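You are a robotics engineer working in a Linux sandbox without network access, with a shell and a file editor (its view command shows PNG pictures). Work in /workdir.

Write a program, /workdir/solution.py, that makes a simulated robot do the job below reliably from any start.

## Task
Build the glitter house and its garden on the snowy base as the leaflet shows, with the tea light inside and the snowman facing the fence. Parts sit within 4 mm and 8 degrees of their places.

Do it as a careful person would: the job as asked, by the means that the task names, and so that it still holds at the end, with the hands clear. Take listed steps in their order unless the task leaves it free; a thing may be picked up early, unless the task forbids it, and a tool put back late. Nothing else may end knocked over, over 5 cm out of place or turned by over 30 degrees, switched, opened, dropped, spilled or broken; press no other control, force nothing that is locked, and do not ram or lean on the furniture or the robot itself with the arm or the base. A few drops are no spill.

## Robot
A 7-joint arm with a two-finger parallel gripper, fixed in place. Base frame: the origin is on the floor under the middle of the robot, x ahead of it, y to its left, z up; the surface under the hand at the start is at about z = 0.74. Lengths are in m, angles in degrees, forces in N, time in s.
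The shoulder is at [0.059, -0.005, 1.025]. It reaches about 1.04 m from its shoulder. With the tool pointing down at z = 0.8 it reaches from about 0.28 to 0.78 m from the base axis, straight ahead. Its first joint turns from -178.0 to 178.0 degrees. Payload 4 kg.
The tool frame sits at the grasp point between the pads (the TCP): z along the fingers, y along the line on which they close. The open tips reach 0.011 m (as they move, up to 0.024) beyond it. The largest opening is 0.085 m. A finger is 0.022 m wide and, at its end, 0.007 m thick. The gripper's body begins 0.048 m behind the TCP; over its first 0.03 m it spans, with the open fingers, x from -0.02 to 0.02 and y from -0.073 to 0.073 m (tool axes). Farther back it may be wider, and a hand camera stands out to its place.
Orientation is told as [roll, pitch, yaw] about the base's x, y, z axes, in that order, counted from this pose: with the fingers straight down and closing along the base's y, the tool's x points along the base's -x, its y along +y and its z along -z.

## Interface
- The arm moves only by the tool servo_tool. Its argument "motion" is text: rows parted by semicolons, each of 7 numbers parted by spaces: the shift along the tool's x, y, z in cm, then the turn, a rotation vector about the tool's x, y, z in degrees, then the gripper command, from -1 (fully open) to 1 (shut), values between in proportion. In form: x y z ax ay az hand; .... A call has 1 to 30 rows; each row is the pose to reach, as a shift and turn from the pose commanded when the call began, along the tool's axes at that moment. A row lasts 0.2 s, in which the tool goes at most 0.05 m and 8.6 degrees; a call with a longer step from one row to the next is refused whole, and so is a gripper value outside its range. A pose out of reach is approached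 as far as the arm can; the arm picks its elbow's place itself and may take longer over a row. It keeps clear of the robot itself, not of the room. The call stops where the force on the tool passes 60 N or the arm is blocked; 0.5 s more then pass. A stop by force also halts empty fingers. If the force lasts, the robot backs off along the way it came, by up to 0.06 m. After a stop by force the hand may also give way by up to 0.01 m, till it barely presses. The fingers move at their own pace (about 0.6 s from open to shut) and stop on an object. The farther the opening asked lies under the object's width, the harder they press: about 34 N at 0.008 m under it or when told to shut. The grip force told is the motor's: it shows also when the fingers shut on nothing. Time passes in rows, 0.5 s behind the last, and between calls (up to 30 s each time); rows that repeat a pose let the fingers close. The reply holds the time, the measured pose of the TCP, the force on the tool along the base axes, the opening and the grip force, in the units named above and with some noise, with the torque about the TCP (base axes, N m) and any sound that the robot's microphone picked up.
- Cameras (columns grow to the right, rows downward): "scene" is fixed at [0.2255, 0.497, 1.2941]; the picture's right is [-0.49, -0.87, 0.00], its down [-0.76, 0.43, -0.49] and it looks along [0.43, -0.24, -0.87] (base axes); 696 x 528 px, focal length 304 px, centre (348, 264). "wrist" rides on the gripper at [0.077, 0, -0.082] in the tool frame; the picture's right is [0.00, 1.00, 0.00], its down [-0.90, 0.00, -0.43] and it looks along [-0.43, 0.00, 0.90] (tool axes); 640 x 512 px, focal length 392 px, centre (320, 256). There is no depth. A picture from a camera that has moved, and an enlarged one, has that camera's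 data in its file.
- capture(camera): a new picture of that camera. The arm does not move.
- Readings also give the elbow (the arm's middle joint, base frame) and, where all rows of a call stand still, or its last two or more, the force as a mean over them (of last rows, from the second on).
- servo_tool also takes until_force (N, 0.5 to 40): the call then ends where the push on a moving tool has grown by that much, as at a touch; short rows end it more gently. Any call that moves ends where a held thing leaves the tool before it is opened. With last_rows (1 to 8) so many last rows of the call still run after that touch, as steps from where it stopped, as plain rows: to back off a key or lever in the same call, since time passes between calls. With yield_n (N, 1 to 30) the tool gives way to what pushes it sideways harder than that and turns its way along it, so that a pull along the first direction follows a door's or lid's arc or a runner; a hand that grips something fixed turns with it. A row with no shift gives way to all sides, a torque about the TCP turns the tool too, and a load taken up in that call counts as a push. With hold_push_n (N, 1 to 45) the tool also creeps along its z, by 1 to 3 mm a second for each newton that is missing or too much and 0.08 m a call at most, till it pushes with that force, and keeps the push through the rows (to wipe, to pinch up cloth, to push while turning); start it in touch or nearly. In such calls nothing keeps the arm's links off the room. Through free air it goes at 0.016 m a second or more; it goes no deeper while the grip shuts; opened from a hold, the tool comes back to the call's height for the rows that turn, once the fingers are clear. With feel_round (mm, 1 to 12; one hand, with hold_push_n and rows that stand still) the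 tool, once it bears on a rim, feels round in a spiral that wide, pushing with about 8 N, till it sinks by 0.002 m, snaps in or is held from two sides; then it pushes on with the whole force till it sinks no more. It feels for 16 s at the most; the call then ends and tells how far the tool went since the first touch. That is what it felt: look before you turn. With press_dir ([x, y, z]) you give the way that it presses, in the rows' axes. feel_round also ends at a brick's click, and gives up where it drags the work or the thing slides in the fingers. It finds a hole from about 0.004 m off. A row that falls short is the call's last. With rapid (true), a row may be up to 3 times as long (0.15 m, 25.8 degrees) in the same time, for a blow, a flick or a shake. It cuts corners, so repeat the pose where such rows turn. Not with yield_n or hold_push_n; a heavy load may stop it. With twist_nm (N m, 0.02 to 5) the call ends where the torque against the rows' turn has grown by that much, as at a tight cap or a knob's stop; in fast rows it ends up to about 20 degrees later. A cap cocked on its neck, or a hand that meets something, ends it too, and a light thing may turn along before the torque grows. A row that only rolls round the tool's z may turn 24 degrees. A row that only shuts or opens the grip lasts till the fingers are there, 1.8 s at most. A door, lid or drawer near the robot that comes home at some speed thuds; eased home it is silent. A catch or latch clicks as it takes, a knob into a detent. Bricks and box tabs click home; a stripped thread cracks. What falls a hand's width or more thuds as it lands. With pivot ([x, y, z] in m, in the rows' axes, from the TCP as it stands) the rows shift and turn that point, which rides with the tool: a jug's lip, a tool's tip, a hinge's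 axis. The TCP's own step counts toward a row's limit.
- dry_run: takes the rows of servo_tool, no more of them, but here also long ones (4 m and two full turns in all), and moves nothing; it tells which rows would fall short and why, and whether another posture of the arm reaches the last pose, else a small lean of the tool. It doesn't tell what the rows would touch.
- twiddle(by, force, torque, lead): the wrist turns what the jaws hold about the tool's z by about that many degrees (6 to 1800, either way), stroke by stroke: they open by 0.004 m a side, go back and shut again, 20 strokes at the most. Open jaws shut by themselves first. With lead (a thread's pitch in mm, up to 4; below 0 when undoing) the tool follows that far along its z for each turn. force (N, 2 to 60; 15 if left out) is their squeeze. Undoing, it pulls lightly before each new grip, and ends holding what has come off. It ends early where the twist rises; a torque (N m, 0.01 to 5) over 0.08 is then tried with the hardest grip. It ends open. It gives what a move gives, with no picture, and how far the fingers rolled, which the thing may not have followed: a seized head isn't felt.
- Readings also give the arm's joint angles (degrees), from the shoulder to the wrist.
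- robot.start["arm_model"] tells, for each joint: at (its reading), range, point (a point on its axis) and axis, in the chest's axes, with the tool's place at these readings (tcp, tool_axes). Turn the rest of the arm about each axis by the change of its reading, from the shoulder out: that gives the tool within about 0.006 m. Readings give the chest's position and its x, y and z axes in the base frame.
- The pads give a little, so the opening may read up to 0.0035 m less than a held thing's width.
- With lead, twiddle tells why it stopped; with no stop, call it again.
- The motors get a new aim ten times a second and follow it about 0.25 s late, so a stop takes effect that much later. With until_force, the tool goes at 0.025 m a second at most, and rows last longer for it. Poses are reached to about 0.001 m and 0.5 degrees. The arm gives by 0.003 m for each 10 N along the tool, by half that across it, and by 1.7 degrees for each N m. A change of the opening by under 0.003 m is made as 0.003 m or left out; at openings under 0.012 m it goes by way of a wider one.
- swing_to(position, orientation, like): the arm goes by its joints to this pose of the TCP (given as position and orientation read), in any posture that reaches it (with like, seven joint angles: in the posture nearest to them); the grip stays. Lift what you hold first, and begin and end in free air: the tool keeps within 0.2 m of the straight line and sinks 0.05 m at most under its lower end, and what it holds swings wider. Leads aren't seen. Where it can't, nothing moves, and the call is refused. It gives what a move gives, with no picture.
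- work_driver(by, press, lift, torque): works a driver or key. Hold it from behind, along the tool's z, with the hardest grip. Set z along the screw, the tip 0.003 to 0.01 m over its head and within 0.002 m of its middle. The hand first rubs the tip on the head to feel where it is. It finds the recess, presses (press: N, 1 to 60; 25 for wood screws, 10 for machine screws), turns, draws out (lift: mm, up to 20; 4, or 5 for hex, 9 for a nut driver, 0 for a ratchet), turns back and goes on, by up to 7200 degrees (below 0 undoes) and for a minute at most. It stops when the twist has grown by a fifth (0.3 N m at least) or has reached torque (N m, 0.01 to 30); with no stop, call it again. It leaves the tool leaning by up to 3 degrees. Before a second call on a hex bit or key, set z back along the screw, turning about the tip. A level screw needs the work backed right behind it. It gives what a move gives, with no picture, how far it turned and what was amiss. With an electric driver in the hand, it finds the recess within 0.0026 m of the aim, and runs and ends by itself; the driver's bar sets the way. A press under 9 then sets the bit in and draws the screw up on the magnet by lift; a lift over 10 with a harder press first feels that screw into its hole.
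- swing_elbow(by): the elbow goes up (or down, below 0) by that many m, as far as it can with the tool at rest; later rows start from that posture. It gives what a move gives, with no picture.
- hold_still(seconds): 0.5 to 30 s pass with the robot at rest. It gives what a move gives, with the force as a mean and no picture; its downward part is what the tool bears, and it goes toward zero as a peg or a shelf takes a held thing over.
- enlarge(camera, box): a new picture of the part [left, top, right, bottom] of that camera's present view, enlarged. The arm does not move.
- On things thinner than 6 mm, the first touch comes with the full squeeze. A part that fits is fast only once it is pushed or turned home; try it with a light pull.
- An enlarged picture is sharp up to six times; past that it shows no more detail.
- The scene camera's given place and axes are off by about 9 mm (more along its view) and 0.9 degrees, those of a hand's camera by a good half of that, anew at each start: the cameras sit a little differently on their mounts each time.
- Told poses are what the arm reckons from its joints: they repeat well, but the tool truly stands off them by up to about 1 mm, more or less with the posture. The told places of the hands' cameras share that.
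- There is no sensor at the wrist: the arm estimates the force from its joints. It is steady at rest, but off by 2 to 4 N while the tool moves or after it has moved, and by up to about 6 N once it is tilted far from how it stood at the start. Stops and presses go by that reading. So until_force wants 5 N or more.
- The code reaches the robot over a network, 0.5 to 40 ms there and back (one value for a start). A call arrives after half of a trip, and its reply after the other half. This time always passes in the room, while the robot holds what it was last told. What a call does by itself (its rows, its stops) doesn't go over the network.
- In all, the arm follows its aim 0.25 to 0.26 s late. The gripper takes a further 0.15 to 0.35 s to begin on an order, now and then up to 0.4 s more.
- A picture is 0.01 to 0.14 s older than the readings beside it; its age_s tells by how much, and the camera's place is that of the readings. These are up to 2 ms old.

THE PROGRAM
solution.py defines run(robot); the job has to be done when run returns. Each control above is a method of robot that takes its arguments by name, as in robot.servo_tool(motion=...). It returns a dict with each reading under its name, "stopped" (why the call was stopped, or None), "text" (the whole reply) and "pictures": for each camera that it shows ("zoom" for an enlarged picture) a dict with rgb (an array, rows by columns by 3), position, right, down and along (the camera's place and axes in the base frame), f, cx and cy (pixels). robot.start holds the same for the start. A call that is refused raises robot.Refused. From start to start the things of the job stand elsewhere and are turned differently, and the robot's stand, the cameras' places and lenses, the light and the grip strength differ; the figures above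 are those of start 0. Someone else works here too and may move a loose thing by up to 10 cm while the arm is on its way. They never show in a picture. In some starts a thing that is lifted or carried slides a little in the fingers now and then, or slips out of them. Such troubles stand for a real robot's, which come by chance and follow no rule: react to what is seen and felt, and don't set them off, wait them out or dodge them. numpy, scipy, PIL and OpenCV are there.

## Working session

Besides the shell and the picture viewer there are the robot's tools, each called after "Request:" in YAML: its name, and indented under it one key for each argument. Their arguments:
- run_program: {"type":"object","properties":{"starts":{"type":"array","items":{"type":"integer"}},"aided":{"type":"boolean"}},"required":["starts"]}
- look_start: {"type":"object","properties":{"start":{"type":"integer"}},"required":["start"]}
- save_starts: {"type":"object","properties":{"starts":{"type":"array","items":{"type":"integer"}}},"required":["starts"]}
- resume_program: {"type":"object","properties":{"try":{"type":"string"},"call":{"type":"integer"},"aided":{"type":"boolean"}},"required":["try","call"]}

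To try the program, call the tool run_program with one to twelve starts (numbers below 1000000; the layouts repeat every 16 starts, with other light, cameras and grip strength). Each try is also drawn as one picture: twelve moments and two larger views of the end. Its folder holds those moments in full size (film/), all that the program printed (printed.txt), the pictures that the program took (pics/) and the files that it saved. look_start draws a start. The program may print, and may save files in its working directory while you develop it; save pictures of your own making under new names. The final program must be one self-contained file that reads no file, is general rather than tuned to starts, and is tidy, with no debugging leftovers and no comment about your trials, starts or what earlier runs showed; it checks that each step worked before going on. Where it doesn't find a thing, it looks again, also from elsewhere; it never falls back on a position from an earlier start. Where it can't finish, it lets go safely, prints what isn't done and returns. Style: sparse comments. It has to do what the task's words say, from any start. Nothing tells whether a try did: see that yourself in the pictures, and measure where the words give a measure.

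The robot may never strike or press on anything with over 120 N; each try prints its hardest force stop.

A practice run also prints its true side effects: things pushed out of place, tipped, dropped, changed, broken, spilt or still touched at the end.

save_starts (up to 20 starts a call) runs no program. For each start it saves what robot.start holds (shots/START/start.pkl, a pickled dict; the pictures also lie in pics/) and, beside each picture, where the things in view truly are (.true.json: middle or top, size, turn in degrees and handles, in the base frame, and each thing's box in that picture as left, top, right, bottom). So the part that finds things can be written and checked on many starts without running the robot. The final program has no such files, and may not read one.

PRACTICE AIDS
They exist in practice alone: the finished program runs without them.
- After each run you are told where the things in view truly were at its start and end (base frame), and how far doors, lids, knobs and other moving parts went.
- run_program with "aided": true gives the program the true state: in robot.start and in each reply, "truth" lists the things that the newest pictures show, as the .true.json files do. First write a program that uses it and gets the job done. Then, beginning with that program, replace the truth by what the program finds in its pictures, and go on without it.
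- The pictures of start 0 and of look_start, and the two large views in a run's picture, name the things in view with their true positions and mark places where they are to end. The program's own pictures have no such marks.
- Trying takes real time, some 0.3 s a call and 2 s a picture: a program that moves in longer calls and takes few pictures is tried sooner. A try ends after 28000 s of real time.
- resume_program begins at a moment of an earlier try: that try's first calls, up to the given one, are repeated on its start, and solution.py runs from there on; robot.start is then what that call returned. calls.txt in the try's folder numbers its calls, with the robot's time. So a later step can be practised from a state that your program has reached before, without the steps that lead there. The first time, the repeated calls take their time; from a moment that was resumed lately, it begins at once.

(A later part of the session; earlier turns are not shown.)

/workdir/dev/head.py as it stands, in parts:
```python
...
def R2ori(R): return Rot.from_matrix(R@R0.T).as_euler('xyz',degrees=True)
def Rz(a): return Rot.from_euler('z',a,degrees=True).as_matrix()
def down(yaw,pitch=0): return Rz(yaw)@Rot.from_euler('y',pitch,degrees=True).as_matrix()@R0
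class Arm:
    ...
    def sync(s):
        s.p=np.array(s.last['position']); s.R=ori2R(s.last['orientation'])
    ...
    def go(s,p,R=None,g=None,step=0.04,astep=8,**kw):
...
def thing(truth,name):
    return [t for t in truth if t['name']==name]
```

Request:
run_program:
  starts: [0]
  aided: true

```text
start 0: the program ran to its end; ended at 4 s after 8 calls; force stops 0; side effects: none; picture: runs/002_start0/film.png
truly, at the start (base frame, m): snowy base middle [0.491, 0.457, 0.749], turned -41.0 degrees; picket fence middle [0.192, 0.49, 0.765], turned -43.0 degrees; picket fence middle [0.223, 0.524, 0.765], turned -43.0 degrees; low wall middle [0.255, 0.557, 0.774], turned -43.0 degrees; low wall middle [0.286, 0.591, 0.774], turned -43.0 degrees; door gable middle [0.318, 0.624, 0.792], turned -43.0 degrees; window gable middle [0.349, 0.658, 0.792], turned -43.0 degrees; battery tea light middle [0.281, 0.404, 0.76], turned -148.0 degrees; green tree middle [0.489, 0.164, 0.785], turned -125.0 degrees; gold tree middle [0.663, 0.22, 0.777], turned -135.0 degrees; blue tree middle [0.357, 0.43, 0.77], turned 43.0 degrees; snowman figure middle [0.645, 0.376, 0.77], turned 165.0 degrees; model lamp post middle [0.39, 0.242, 0.775], turned -78.0 degrees; tiny present middle [0.449, 0.295, 0.754], turned 55.0 degrees; red roof middle [0.693, 0.308, 0.774], turned -54.0 degrees; white snowman panel middle [0.674, -0.005, 0.793], turned -45.0 degrees
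truly, at the end (base frame, m): snowy base middle [0.491, 0.457, 0.749], turned -41.0 degrees; picket fence middle [0.192, 0.49, 0.765], turned -43.0 degrees; picket fence middle [0.223, 0.524, 0.765], turned -43.0 degrees; low wall middle [0.255, 0.557, 0.774], turned -43.0 degrees; low wall middle [0.286, 0.591, 0.774], turned -43.0 degrees; door gable middle [0.318, 0.624, 0.792], turned -43.0 degrees; window gable middle [0.349, 0.658, 0.792], turned -43.0 degrees; battery tea light middle [0.281, 0.404, 0.76], turned -148.0 degrees; green tree middle [0.489, 0.164, 0.785], turned -125.0 degrees; blue tree middle [0.357, 0.43, 0.77], turned 43.0 degrees; snowman figure middle [0.645, 0.376, 0.77], turned 165.0 degrees; model lamp post middle [0.39, 0.242, 0.775], turned -78.0 degrees; tiny present middle [0.449, 0.295, 0.754], turned 55.0 degrees; red roof middle [0.693, 0.308, 0.774], turned -54.0 degrees; glitter house leaflet middle [0.632, 0.59, 0.873], turned -45.0 degrees; wall stand middle [0.271, 0.574, 0.749], turned -43.0 degrees
 'finger_force', 'joint angles', 'elbow', "joints allow a turn about the tool's z of", 'chest position', 'chest axes', 'truth', 'pictures'])
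time: 2.3
position: [0.4298, 0.4202, 1.0499]
orientation: [0.2, 0.0, 45.0]
contact_force: [1.0, 1.5, -2.0]
torque: [-0.28, 0.09, 0.02]
opening: 0.0851
finger_force: 0.1
joint angles: [28.2, 43.4, -50.6, 54.4, 32.0, 93.9, 157.6]
elbow: [0.3151, 0.1281, 1.3342]
joints allow a turn about the tool's z of: [360.0, -20.0]
chest position: [0.0001, 0.0, 1.0247]
chest axes: [[1.0, 0.0001, 0.0], [-0.0001, 1.0, 0.0], [0.0, 0.0, 1.0]]
dict_keys([])
time: 3.6
position: [0.4702, 0.4602, 1.0001]
orientation: [-0.1, -24.9, 45.0]
contact_force: [0.7, 1.3, -2.9]
torque: [-0.2, -0.1, -0.09]
opening: 0.0851
finger_force: 0.1
joint angles: [20.5, 36.2, -49.5, 83.1, 42.3, 52.1, 145.9]
elbow: [0.292, 0.0779, 1.367]
joints allow a turn about the tool's z of: [360.0, -40.0]
chest position: [0.0001, 0.0, 1.0247]
chest axes: [[1.0, 0.0, 0.0], [0.0, 1.0, 0.0], [0.0, 0.0, 1.0]]
taken
2.00 times; it has an f, cx and cy of its own
{'position': array([0.397 , 0.3869, 1.0419]), 'right': array([-0.7071,  0.7071, -0.0013]), 'down': array([0.4501, 0.4515, 0.7704]), 'along': array([ 0.5454,  0.5441, -0.6375]), 'f': 784.3, 'cx': 640.0, 'cy': 512.0, 'age_s': 0.032, 'rgb': (512, 640, 3)}
2.00 times; it has an f, cx and cy of its own
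{'position': array([0.3968, 0.3869, 1.0418]), 'right': array([-0.7072,  0.707 , -0.0011]), 'down': array([0.4501, 0.4516, 0.7703]), 'along': array([ 0.5452,  0.5443, -0.6376]), 'f': 784.3, 'cx': 0.0, 'cy': 512.0, 'age_s': 0.038, 'rgb': (512, 640, 3)}
2.00 times; it has an f, cx and cy of its own
{'position': array([0.3968, 0.3868, 1.0418]), 'right': array([-0.7072,  0.707 , -0.0011]), 'down': array([0.4502, 0.4516, 0.7703]), 'along': array([ 0.5451,  0.5443, -0.6377]), 'f': 784.3, 'cx': 640.0, 'cy': 112.0, 'age_s': 0.025, 'rgb': (512, 640, 3)}
2.00 times; it has an f, cx and cy of its own
{'position': array([0.3968, 0.3868, 1.0418]), 'right': array([-0.7072,  0.707 , -0.001 ]), 'down': array([0.4503, 0.4516, 0.7703]), 'along': array([ 0.5451,  0.5442, -0.6377]), 'f': 784.3, 'cx': 0.0, 'cy': 112.0, 'age_s': 0.032, 'rgb': (512, 640, 3)}
2.00 times; it has an f, cx and cy of its own
{'position': array([0.3969, 0.3867, 1.0418]), 'right': array([-0.7071,  0.7071, -0.0011]), 'down': array([0.4503, 0.4515, 0.7703]), 'along': array([ 0.5452,  0.5442, -0.6377]), 'f': 784.3, 'cx': 320.0, 'cy': 112.0, 'age_s': 0.028, 'rgb': (512, 640, 3)}
```

```bash
cd /workdir; ls -R runs/002_start0; cat runs/002_start0/calls.txt | cut -c1-200; head -c 1500 runs/002_start0/printed.txt
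```

```text
runs/002_start0:
calls.txt
film
film.png
pics
printed.txt
solution.py

runs/002_start0/film:
00_0s.png
01_0s.png
02_0s.png
03_0s.png
04_0s.png
05_0s.png
06_4s.png
07_4s.png
08_4s.png
09_4s.png
10_4s.png
11_4s.png

runs/002_start0/pics:
000_scene.json
000_scene.png
000_wrist.json
000_wrist.png
003_wrist.json
003_wrist.png
004_zoom.json
004_zoom.png
005_zoom.json
005_zoom.png
006_zoom.json
006_zoom.png
007_zoom.json
007_zoom.png
008_zoom.json
008_zoom.png
1 2.3 s servo_tool
2 3.6 s servo_tool
3 3.6 s capture
4 3.6 s enlarge
5 3.7 s enlarge
6 3.7 s enlarge
7 3.8 s enlarge
8 3.8 s enlarge
dict_keys(['stopped', 'text', 'time', 'position', 'orientation', 'contact_force', 'torque', 'opening', 'finger_force', 'joint angles', 'elbow', 'chest position', 'chest axes', 'truth', 'pictures', 'arm_model'])
[{'name': 'snowy base', 'centre': [0.491, 0.457, 0.749], 'size': [0.224, 0.152, 0.018], 'yaw': -41.0, 'tilt': 0, 'foot_top_z': [0.74, 0.758]}, {'name': 'picket fence', 'centre': [0.192, 0.49, 0.765], 'size': [0.049, 0.003, 0.036], 'yaw': -43.0, 'tilt': 0, 'foot_top_z': [0.747, 0.783]}, {'name': 'picket fence', 'centre': [0.223, 0.524, 0.765], 'size': [0.049, 0.003, 0.036], 'yaw': -43.0, 'tilt': 0, 'foot_top_z': [0.747, 0.783]}, {'name': 'low wall', 'centre': [0.255, 0.557, 0.774], 'size': [0.055, 0.003, 0.055], 'yaw': -43.0, 'tilt': 0, 'foot_top_z': [0.747, 0.802]}, {'name': 'low wall', 'centre': [0.286, 0.591, 0.774], 'size': [0.055, 0.003, 0.055], 'yaw': -43.0, 'tilt': 0, 'foot_top_z': [0.747, 0.802]}, {'name': 'door gable', 'centre': [0.318, 0.624, 0.792], 'size': [0.064, 0.006, 0.091], 'yaw': -43.0, 'tilt': 0, 'foot_top_z': [0.747, 0.838]}, {'name': 'window gable', 'centre': [0.349, 0.658, 0.792], 'size': [0.064, 0.003, 0.091], 'yaw': -43.0, 'tilt': 0, 'foot_top_z':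 [0.747, 0.838]}, {'name': 'battery tea light', 'centre': [0.281, 0.404, 0.76], 'size': [0.037, 0.037, 0.04], 'yaw': -148.0, 'tilt': 0, 'foot_top_z': [0.74, 0.78]}, {'name': 'green tree', 'centre': [0.489, 0.164, 0.785], 'size': [0.036, 0.036, 0.091], 'yaw': -125.0, 'tilt': 0, 'foot_top_z': [0.74, 0.831]
```

View /workdir/runs/002_start0/pics/003_wrist.png

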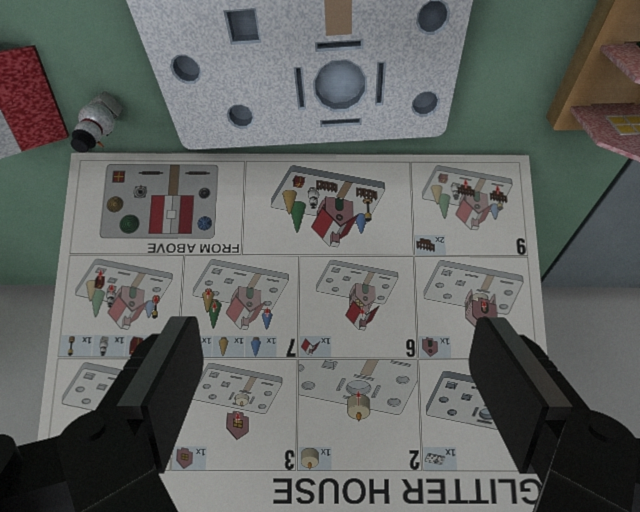

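View /workdir/runs/002_start0/film.png

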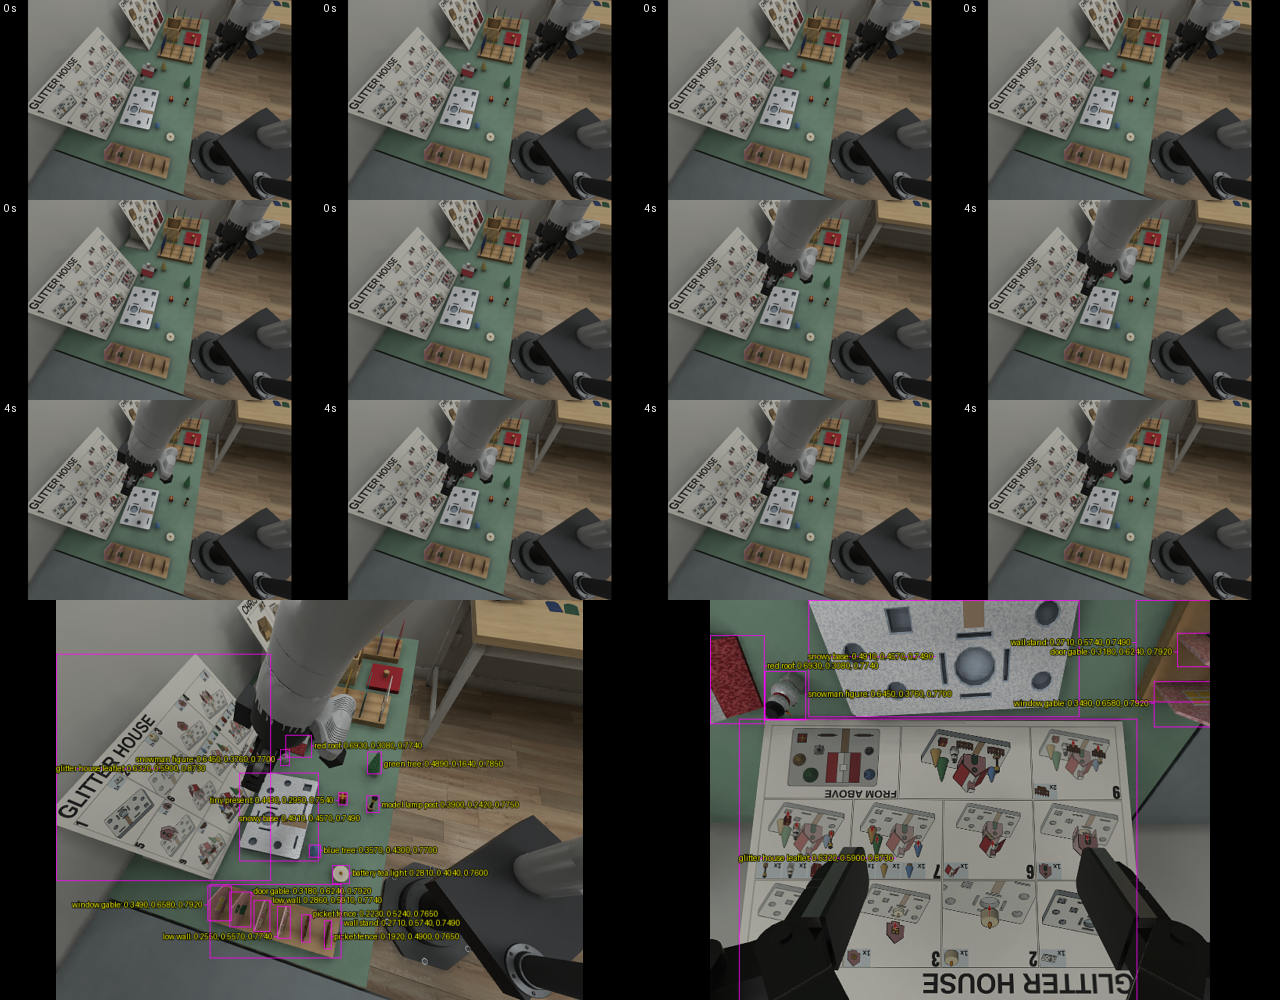

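```bash
cd /workdir; cat >> dev/head.py <<'EOF'
def proj(c,P):
    d=np.asarray(P,float)-c['position']; z=d@c['along']
    return np.stack([c['cx']+c['f']*(d@c['right'])/z, c['cy']+c['f']*(d@c['down'])/z],-1)
def zoom_at(robot,c,P,k,cam='wrist'):
    H,W=c['rgb'].shape[:2]
    u,v=proj(c,P); w,h=W/k,H/k
    l=int(round(np.clip(u-w/2,0,W-w))); t=int(round(np.clip(v-h/2,0,H-h)))
    return robot.enlarge(camera=cam,box=[l,t,int(l+w),int(t+h)])['pictures']['zoom']
EOF
cat > dev/e2.py <<'EOF'
def run(robot):
    a=Arm(robot)
    T=list(robot.start['truth'])
    r=a.go([0.43,0.42,1.05],down(45,0))
    r=a.go([0.47,0.46,1.06],down(45,-38))
    r=robot.capture(camera='wrist'); print([t for t in r['truth'] if 'leaf' in t['name'] or 'stand' in t['name']])
    for y in (0,125,250):
        for x in (80,240,400):
            robot.enlarge(camera='wrist',box=[x,y,x+160,y+128])
    r=a.go([0.47,0.44,0.95],down(45,20))
    c=robot.capture(camera='wrist')['pictures']['wrist']
    zoom_at(robot,c,thing(T,'snowy base')[0]['centre'],1.6)
    r=a.go([0.30,0.45,0.95],down(90,0))
    c=robot.capture(camera='wrist')['pictures']['wrist']
    r=a.go([0.26,0.50,0.92],down(70,-15))
    c=robot.capture(camera='wrist')['pictures']['wrist']
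    for n in ('door gable','low wall','picket fence'):
        zoom_at(robot,c,thing(T,n)[0]['centre'],3)
    r=a.go([0.26,0.40,1.0],down(20,0))
    for n in ('battery tea light','green tree','gold tree','blue tree','snowman figure','model lamp post','tiny present','red roof'):
        P=np.array(thing(T,n)[0]['centre']); yaw=np.degrees(np.arctan2(P[1],P[0]))
        a.go([*a.p[:2],1.0])
        a.go(P-Rz(yaw)@[0.10,0,0]+[0,0,0.22],down(yaw,-25))
        a.go(P-Rz(yaw)@[0.10,0,0]+[0,0,0.12],down(yaw,-25))
        c=robot.capture(camera='wrist')['pictures']['wrist']
        zoom_at(robot,c,P,3)
EOF
cat dev/head.py dev/e2.py > solution.py
```

```text
(no output)
```

Request:
run_program:
  starts: [0]
  aided: true

```text
start 0: the program ran to its end; ended at 53 s after 63 calls; force stops 0; side effects: none; picture: runs/003_start0/film.png
truly, at the start (base frame, m): snowy base middle [0.491, 0.457, 0.749], turned -41.0 degrees; picket fence middle [0.192, 0.49, 0.765], turned -43.0 degrees; picket fence middle [0.223, 0.524, 0.765], turned -43.0 degrees; low wall middle [0.255, 0.557, 0.774], turned -43.0 degrees; low wall middle [0.286, 0.591, 0.774], turned -43.0 degrees; door gable middle [0.318, 0.624, 0.792], turned -43.0 degrees; window gable middle [0.349, 0.658, 0.792], turned -43.0 degrees; battery tea light middle [0.281, 0.404, 0.76], turned -148.0 degrees; green tree middle [0.489, 0.164, 0.785], turned -125.0 degrees; gold tree middle [0.663, 0.22, 0.777], turned -135.0 degrees; blue tree middle [0.357, 0.43, 0.77], turned 43.0 degrees; snowman figure middle [0.645, 0.376, 0.77], turned 165.0 degrees; model lamp post middle [0.39, 0.242, 0.775], turned -78.0 degrees; tiny present middle [0.449, 0.295, 0.754], turned 55.0 degrees;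 red roof middle [0.693, 0.308, 0.774], turned -54.0 degrees; white snowman panel middle [0.674, -0.005, 0.793], turned -45.0 degrees
truly, at the end (base frame, m): snowy base middle [0.491, 0.457, 0.749], turned -41.0 degrees; picket fence middle [0.192, 0.49, 0.765], turned -43.0 degrees; picket fence middle [0.223, 0.524, 0.765], turned -43.0 degrees; low wall middle [0.255, 0.557, 0.774], turned -43.0 degrees; low wall middle [0.286, 0.591, 0.774], turned -43.0 degrees; door gable middle [0.318, 0.624, 0.792], turned -43.0 degrees; window gable middle [0.349, 0.658, 0.792], turned -43.0 degrees; battery tea light middle [0.281, 0.404, 0.76], turned -148.0 degrees; green tree middle [0.489, 0.164, 0.785], turned -125.0 degrees; gold tree middle [0.663, 0.22, 0.777], turned -135.0 degrees; blue tree middle [0.357, 0.43, 0.77], turned 43.0 degrees; snowman figure middle [0.645, 0.376, 0.77], turned 165.0 degrees; model lamp post middle [0.39, 0.242, 0.775], turned -78.0 degrees; tiny present middle [0.449, 0.295, 0.754], turned 55.0 degrees; red roof middle [0.693, 0.308, 0.774], turned -54.0 degrees; blue sky panel middle [0.814, 0.135, 0.793], turned -45.0 degrees
[{'name': 'glitter house leaflet', 'centre': [0.632, 0.59, 0.873], 'size': [0.42, 0.193, 0.265], 'yaw': -45.0, 'tilt': 0, 'foot_top_z': [0.74, 1.005]}]
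```

```bash
cd /workdir; cat > dev/mont.py <<'EOF'
import sys
from PIL import Image, ImageDraw
# usage: mont.py out cols scale rot files...
out,cols,scale,rot=sys.argv[1],int(sys.argv[2]),float(sys.argv[3]),int(sys.argv[4]); fs=sys.argv[5:]
ims=[Image.open(f).convert('RGB').rotate(rot,expand=True) for f in fs]
w=int(max(i.width for i in ims)*scale);h=int(max(i.height for i in ims)*scale)
W=Image.new('RGB',(w*cols,h*((len(ims)+cols-1)//cols)))
for k,(i,f) in enumerate(zip(ims,fs)):
    i=i.resize((int(i.width*scale),int(i.height*scale)),Image.LANCZOS); ImageDraw.Draw(i).text((2,2),f.split('/')[-1][:-4],fill=(255,255,0))
    W.paste(i,((k%cols)*w,(k//cols)*h))
W.save(out)
EOF
cd runs/003_start0/pics; ls *.png | tr '\n' ' '; python3 /workdir/dev/mont.py /workdir/pics/a.png 3 1 180 012_zoom.png 011_zoom.png 010_zoom.png 009_zoom.png 008_zoom.png 007_zoom.png 006_zoom.png 005_zoom.png 004_zoom.png
```

```text
000_scene.png 000_wrist.png 003_wrist.png 004_zoom.png 005_zoom.png 006_zoom.png 007_zoom.png 008_zoom.png 009_zoom.png 010_zoom.png 011_zoom.png 012_zoom.png 015_wrist.png 016_zoom.png 018_wrist.png 020_wrist.png 021_zoom.png 022_zoom.png 023_zoom.png 030_wrist.png 031_zoom.png 036_wrist.png 037_zoom.png 041_wrist.png 042_zoom.png 047_wrist.png 048_zoom.png 053_wrist.png 054_zoom.png 059_wrist.png 060_zoom.png 065_wrist.png 066_zoom.png 071_wrist.png 072_zoom.png 
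```

View /workdir/pics/a.png

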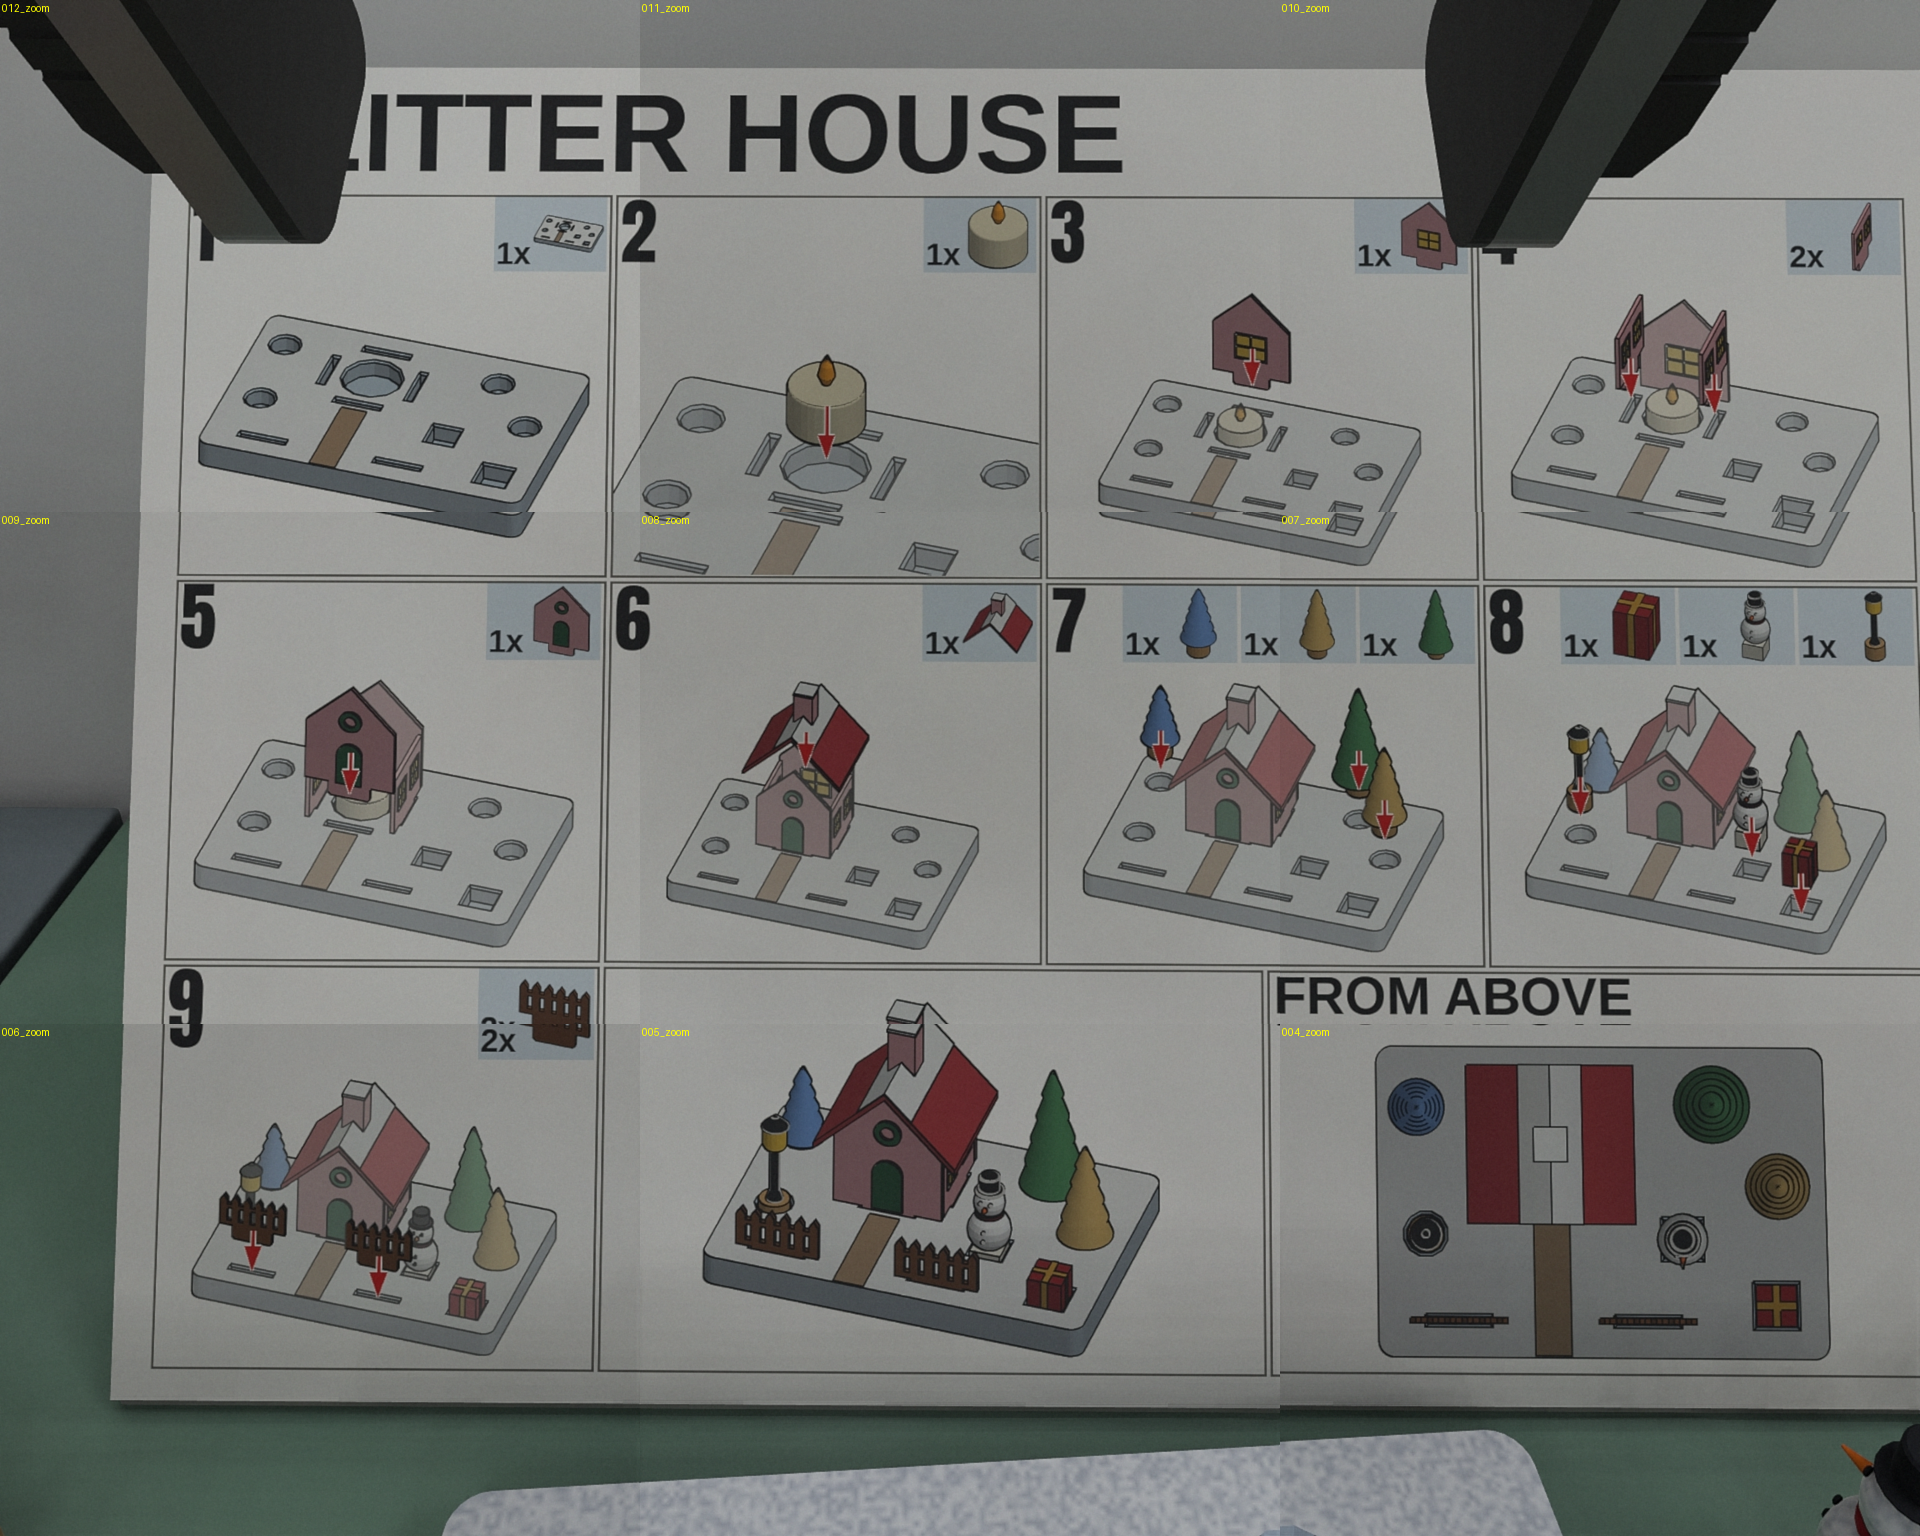

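```bash
cd /workdir/runs/003_start0/pics; python3 /workdir/dev/mont.py /workdir/pics/a.png 3 1 180 016_zoom.png 018_wrist.png 020_wrist.png 021_zoom.png 022_zoom.png 023_zoom.png;  python3 /workdir/dev/mont.py /workdir/pics/b.png 4 0.75 180 031_zoom.png 037_zoom.png 042_zoom.png 048_zoom.png 054_zoom.png 060_zoom.png 066_zoom.png 072_zoom.png
```

```text
(no output)
```

View /workdir/pics/a.png

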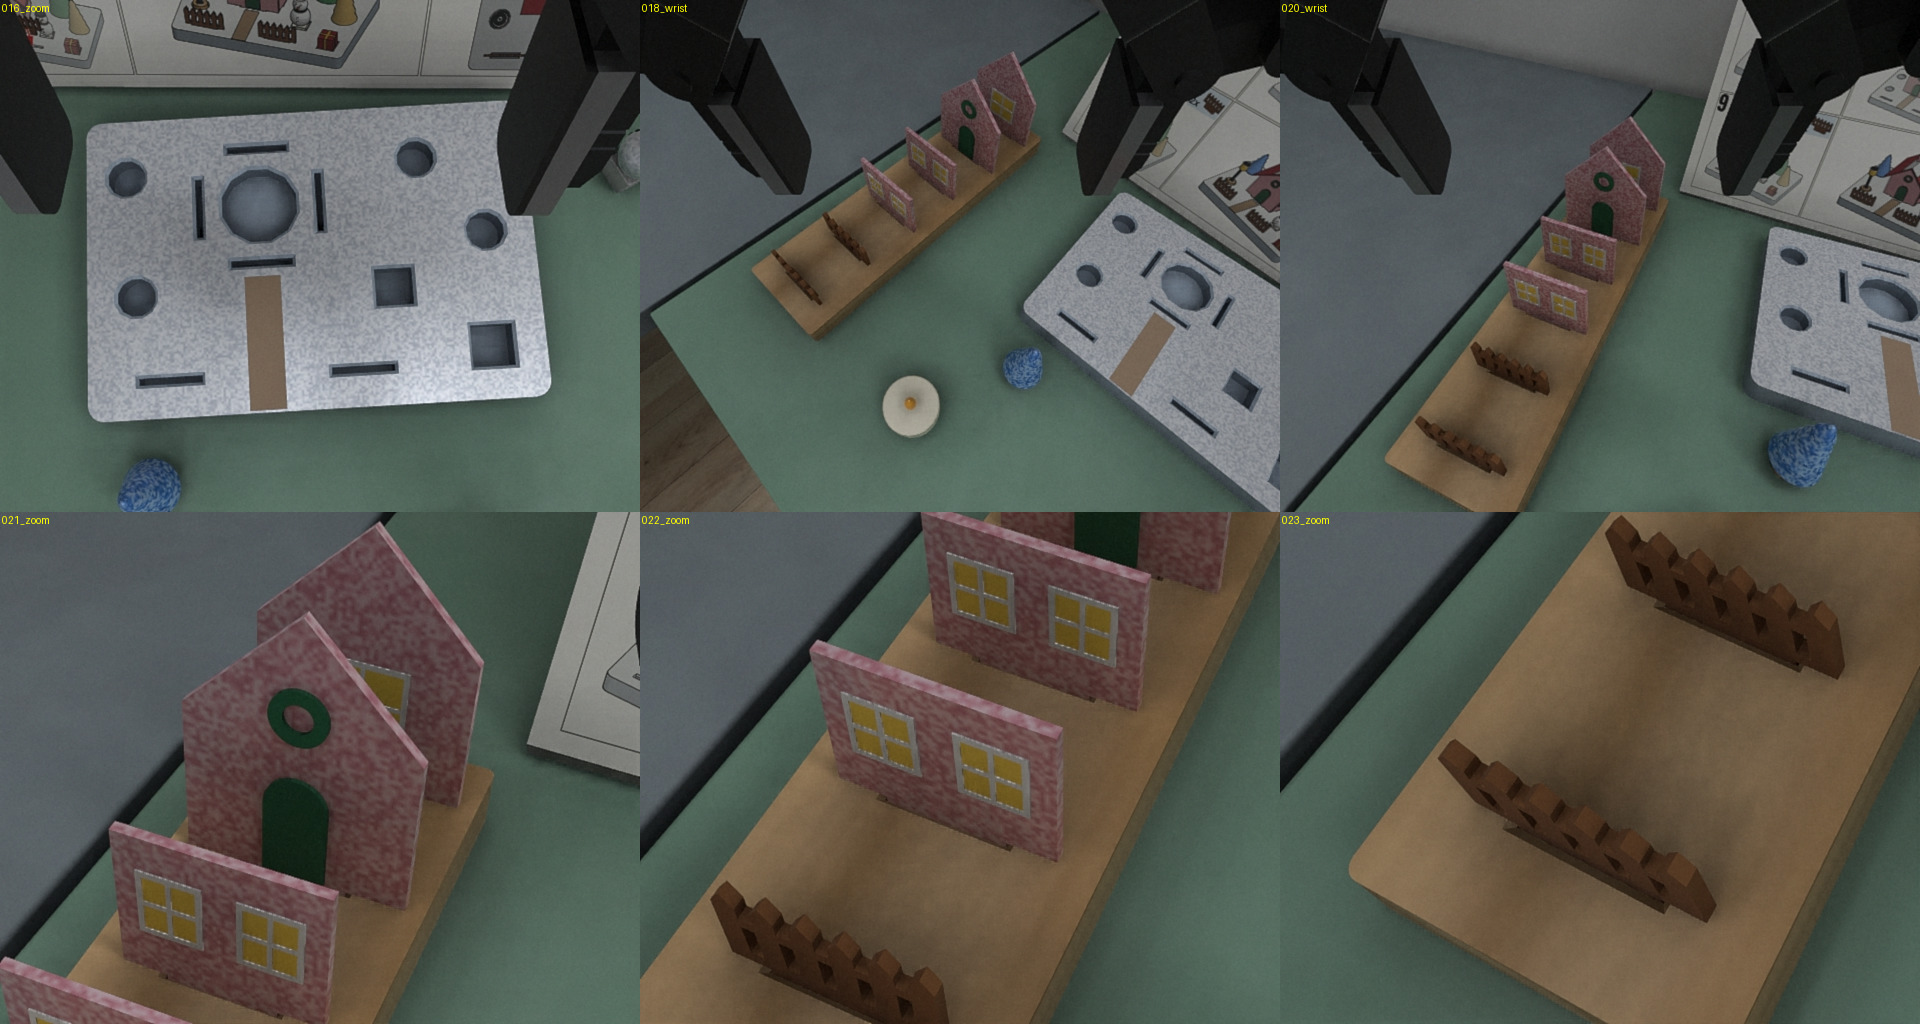

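View /workdir/pics/b.png

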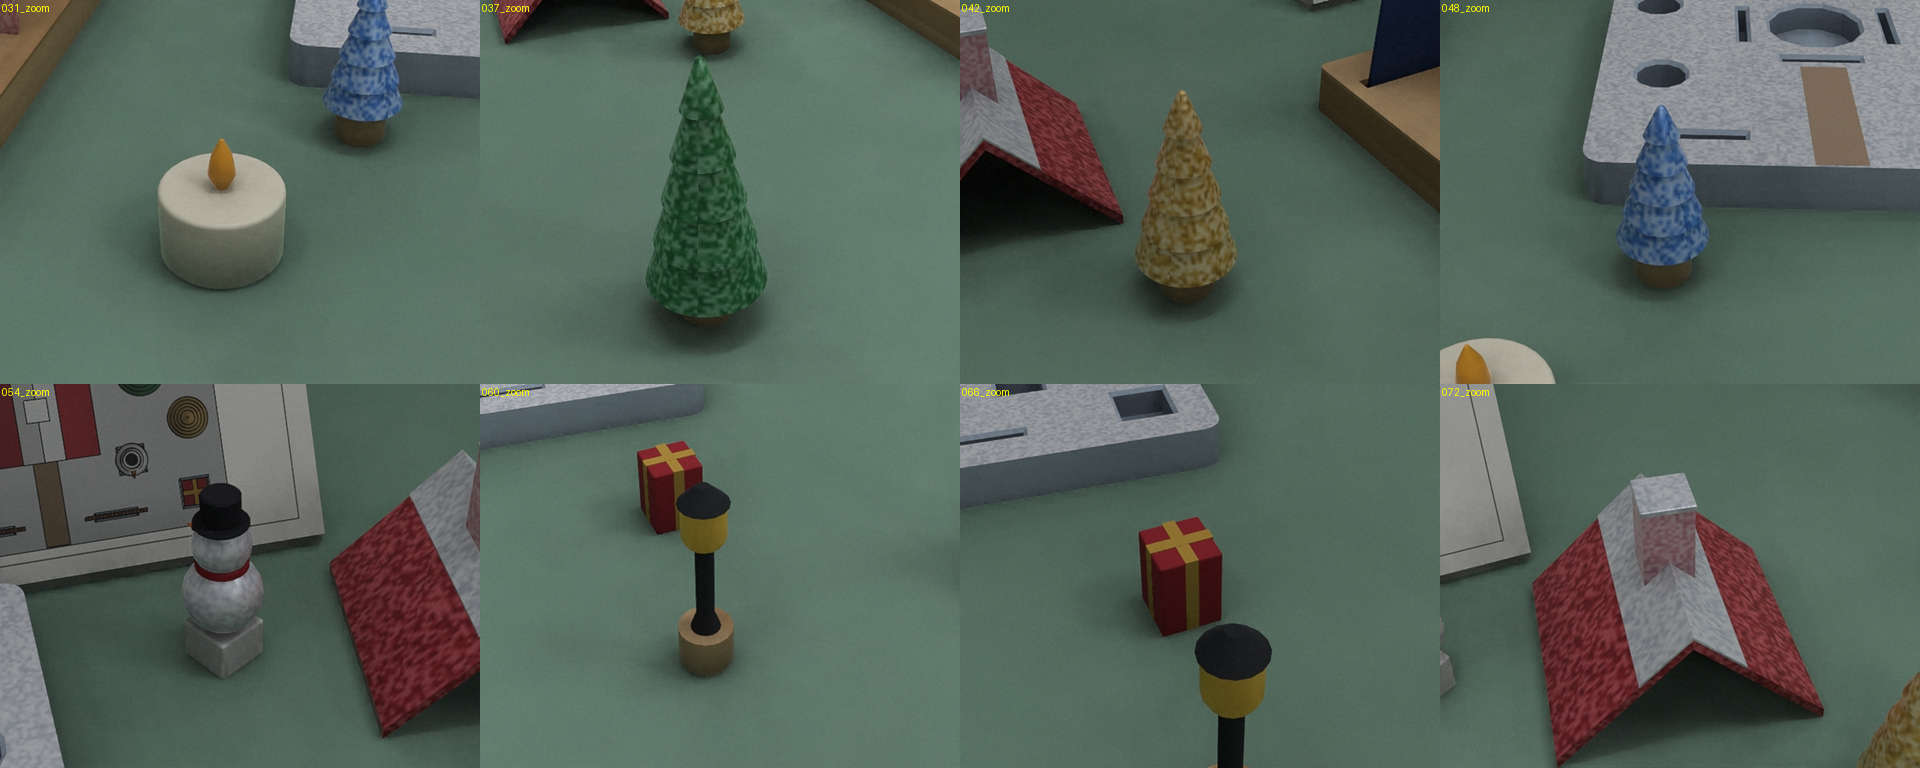

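```bash
cd /workdir
cat > dev/e3.py <<'EOF'
def run(robot):
    a=Arm(robot)
    T=list(robot.start['truth'])
    B=np.array(thing(T,'snowy base')[0]['centre']); B[2]=0.758
    az=np.degrees(np.arctan2(B[1],B[0]-0.06))
    def view(P,yaw,pitch,d):
        R=down(yaw,pitch); al=R@np.array([-0.43,0,0.903]); c=P-al*d
        return c-R@np.array([0.077,0,-0.082]),R
    p,R=view(B,az-30,0,0.30)
    r=robot.swing_to(position=list(p),orientation=list(R2ori(R)),like=[az,35,0,70,0,75,150]); print(r['text']); a.last=r; a.sync()
    log=[]
    for rel,pitch,d in [(-30,0,0.26),(-10,-10,0.24),(20,0,0.26),(-30,15,0.26),(-60,0,0.26),(-90,10,0.26),(-135,10,0.30),(-180,20,0.30),(-225,10,0.3),(-270,10,0.26),(-300,0,0.26),(-340,0,0.26),(-370,0,0.26)]:
        p,R=view(B,az+rel,pitch,d)
        r=a.go(p,R); print(rel,pitch,r['time'],np.round(np.array(r['position'])-p,4),r['joint angles'],r['elbow'],r["joints allow a turn about the tool's z of"],r['contact_force'])
        c=robot.capture(camera='wrist'); log.append({k:v for k,v in c.items() if k!='truth'})
        if rel in(-30,-90,-180,-270):
            s=robot.capture(camera='scene')['pictures']['scene']
            zoom_at(robot,s,a.p+[0,0,0.1],2.2,'scene')
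    pickle.dump(log,open('log.pkl','wb'))
    p,R=view(B,az-300,0,0.26); a.go(p,R)
    for rad in (0.70,0.71,0.72,0.73,0.75):
        p=np.array([0.06+rad*np.cos(1.0),rad*np.sin(1.0),0.85]); d=a.R.T@(p-a.p)*100
        r=robot.dry_run(motion='%f %f %f 0 0 0 -1'%tuple(d)); print(rad,r)
EOF
cat dev/head.py dev/e3.py > solution.py
```

```text
(no output)
```

Request:
run_program:
  starts: [13]
  aided: true

```text
start 13: the program ran to its end; ended at 24 s after 43 calls; force stops 0; side effects: none; picture: runs/004_start13/film.png
truly, at the start (base frame, m): snowy base middle [0.418, 0.423, 0.749], turned -47.0 degrees; picket fence middle [0.158, 0.476, 0.765], turned -47.0 degrees; picket fence middle [0.192, 0.507, 0.765], turned -47.0 degrees; low wall middle [0.225, 0.539, 0.774], turned -47.0 degrees; low wall middle [0.259, 0.57, 0.774], turned -47.0 degrees; door gable middle [0.292, 0.602, 0.792], turned -47.0 degrees; window gable middle [0.326, 0.633, 0.792], turned -47.0 degrees; battery tea light middle [0.518, 0.196, 0.76], turned -73.0 degrees; green tree middle [0.54, 0.087, 0.785], turned 2.0 degrees; gold tree middle [0.325, 0.339, 0.777], turned -97.0 degrees; blue tree middle [0.606, 0.215, 0.77], turned 85.0 degrees; snowman figure middle [0.715, 0.257, 0.77], turned -67.0 degrees; model lamp post middle [0.774, 0.34, 0.775], turned 147.0 degrees; tiny present middle [0.502, 0.284, 0.754], turned 26.0 degrees; red roof middle [0.58, 0.328, 0.774], turned -47.0 degrees; wall stand middle [0.242, 0.554, 0.749], turned -47.0 degrees
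truly, at the end (base frame, m): snowy base middle [0.418, 0.423, 0.749], turned -47.0 degrees; picket fence middle [0.158, 0.476, 0.765], turned -47.0 degrees; picket fence middle [0.192, 0.507, 0.765], turned -47.0 degrees; low wall middle [0.225, 0.539, 0.774], turned -47.0 degrees; low wall middle [0.259, 0.57, 0.774], turned -47.0 degrees; door gable middle [0.292, 0.602, 0.792], turned -47.0 degrees; window gable middle [0.326, 0.633, 0.792], turned -47.0 degrees; battery tea light middle [0.518, 0.196, 0.76], turned -73.0 degrees; green tree middle [0.54, 0.087, 0.785], turned 2.0 degrees; gold tree middle [0.325, 0.339, 0.777], turned -97.0 degrees; blue tree middle [0.606, 0.215, 0.77], turned 85.0 degrees; model lamp post middle [0.774, 0.34, 0.775], turned 147.0 degrees; tiny present middle [0.502, 0.284, 0.754], turned 26.0 degrees; red roof middle [0.58, 0.328, 0.774], turned -47.0 degrees; glitter house leaflet middle [0.602, 0.588, 0.873], turned -47.0 degrees; wall stand middle [0.242, 0.554, 0.749], turned -47.0 degrees
end (1 is at the shoulder); short by 0.03 m and 0.0 degrees; no clear posture reaches the last pose from here; it does with the tool turned by [14.0, -6.0, 0.0] degrees about the base axes)', 'truth': [{'name': 'snowy base', 'centre': [0.418, 0.423, 0.749], 'size': [0.224, 0.152, 0.018], 'yaw': -47.0, 'tilt': 0, 'foot_top_z': [0.74, 0.758]}, {'name': 'picket fence', 'centre': [0.158, 0.476, 0.765], 'size': [0.049, 0.003, 0.036], 'yaw': -47.0, 'tilt': 0, 'foot_top_z': [0.747, 0.783]}, {'name': 'picket fence', 'centre': [0.192, 0.507, 0.765], 'size': [0.049, 0.003, 0.036], 'yaw': -47.0, 'tilt': 0, 'foot_top_z': [0.747, 0.783]}, {'name': 'low wall', 'centre': [0.225, 0.539, 0.774], 'size': [0.055, 0.003, 0.055], 'yaw': -47.0, 'tilt': 0, 'foot_top_z':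 [0.747, 0.802]}, {'name': 'low wall', 'centre': [0.259, 0.57, 0.774], 'size': [0.055, 0.003, 0.055], 'yaw': -47.0, 'tilt': 0, 'foot_top_z': [0.747, 0.802]}, {'name': 'door gable', 'centre': [0.292, 0.602, 0.792], 'size': [0.064, 0.006, 0.091], 'yaw': -47.0, 'tilt': 0, 'foot_top_z': [0.747, 0.838]}, {'name': 'window gable', 'centre': [0.326, 0.633, 0.792], 'size': [0.064, 0.003, 0.091], 'yaw': -47.0, 'tilt': 0, 'foot_top_z': [0.747, 0.838]}, {'name': 'battery tea light', 'centre': [0.518, 0.196, 0.76], 'size': [0.037, 0.037, 0.04], 'yaw': -73.0, 'tilt': 0, 'foot_top_z': [0.74, 0.78]}, {'name': 'green tree', 'centre': [0.54, 0.087, 0.785], 'size': [0.036, 0.036, 0.091], 'yaw': 2.0, 'tilt': 0, 'foot_top_z': [0.74, 0.831]}, {'name': 'gold tree', 'centre': [0.325, 0.339, 0.777], 'size': [0.03, 0.03, 0.074], 'yaw': -97.0, 'tilt': 0, 'foot_top_z': [0.74, 0.814]}, {'name': 'blue tree', 'centre': [0.606, 0.215, 0.77], 'size': [0.027, 0.027, 0.061], 'yaw': 85.0, 'tilt': 0, 'foot_top_z': [0.74, 0.801]}, {'name': 'model lamp post', 'centre': [0.774, 0.34, 0.775], 'size': [0.018, 0.018, 0.07], 'yaw': 147.0, 'tilt': 0, 'foot_top_z': [0.74, 0.81]}, {'name': 'tiny present', 'centre': [0.502, 0.284, 0.754], 'size': [0.02, 0.02, 0.028], 'yaw': 26.0, 'tilt': 0, 'foot_top_z': [0.74, 0.768]}, {'name': 'red roof', 'centre': [0.58, 0.328, 0.774], 'size': [0.084, 0.078, 0.068], 'yaw': -47.0, 'tilt': 0, 'foot_top_z': [0.74, 0.808]}, {'name': 'glitter house leaflet', 'centre': [0.602, 0.588, 0.873], 'size': [0.42, 0.193, 0.265], 'yaw': -47.0, 'tilt': 0, 'foot_top_z': [0.74, 1.005]}, {'name': 'wall stand', 'centre': [0.242, 0.554, 0.749], 'size': [0.075, 0.27, 0.018], 'yaw': -47.0, 'tilt': 0, 'foot_top_z': [0.74, 0.758]}], 'pictures': {}}
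```

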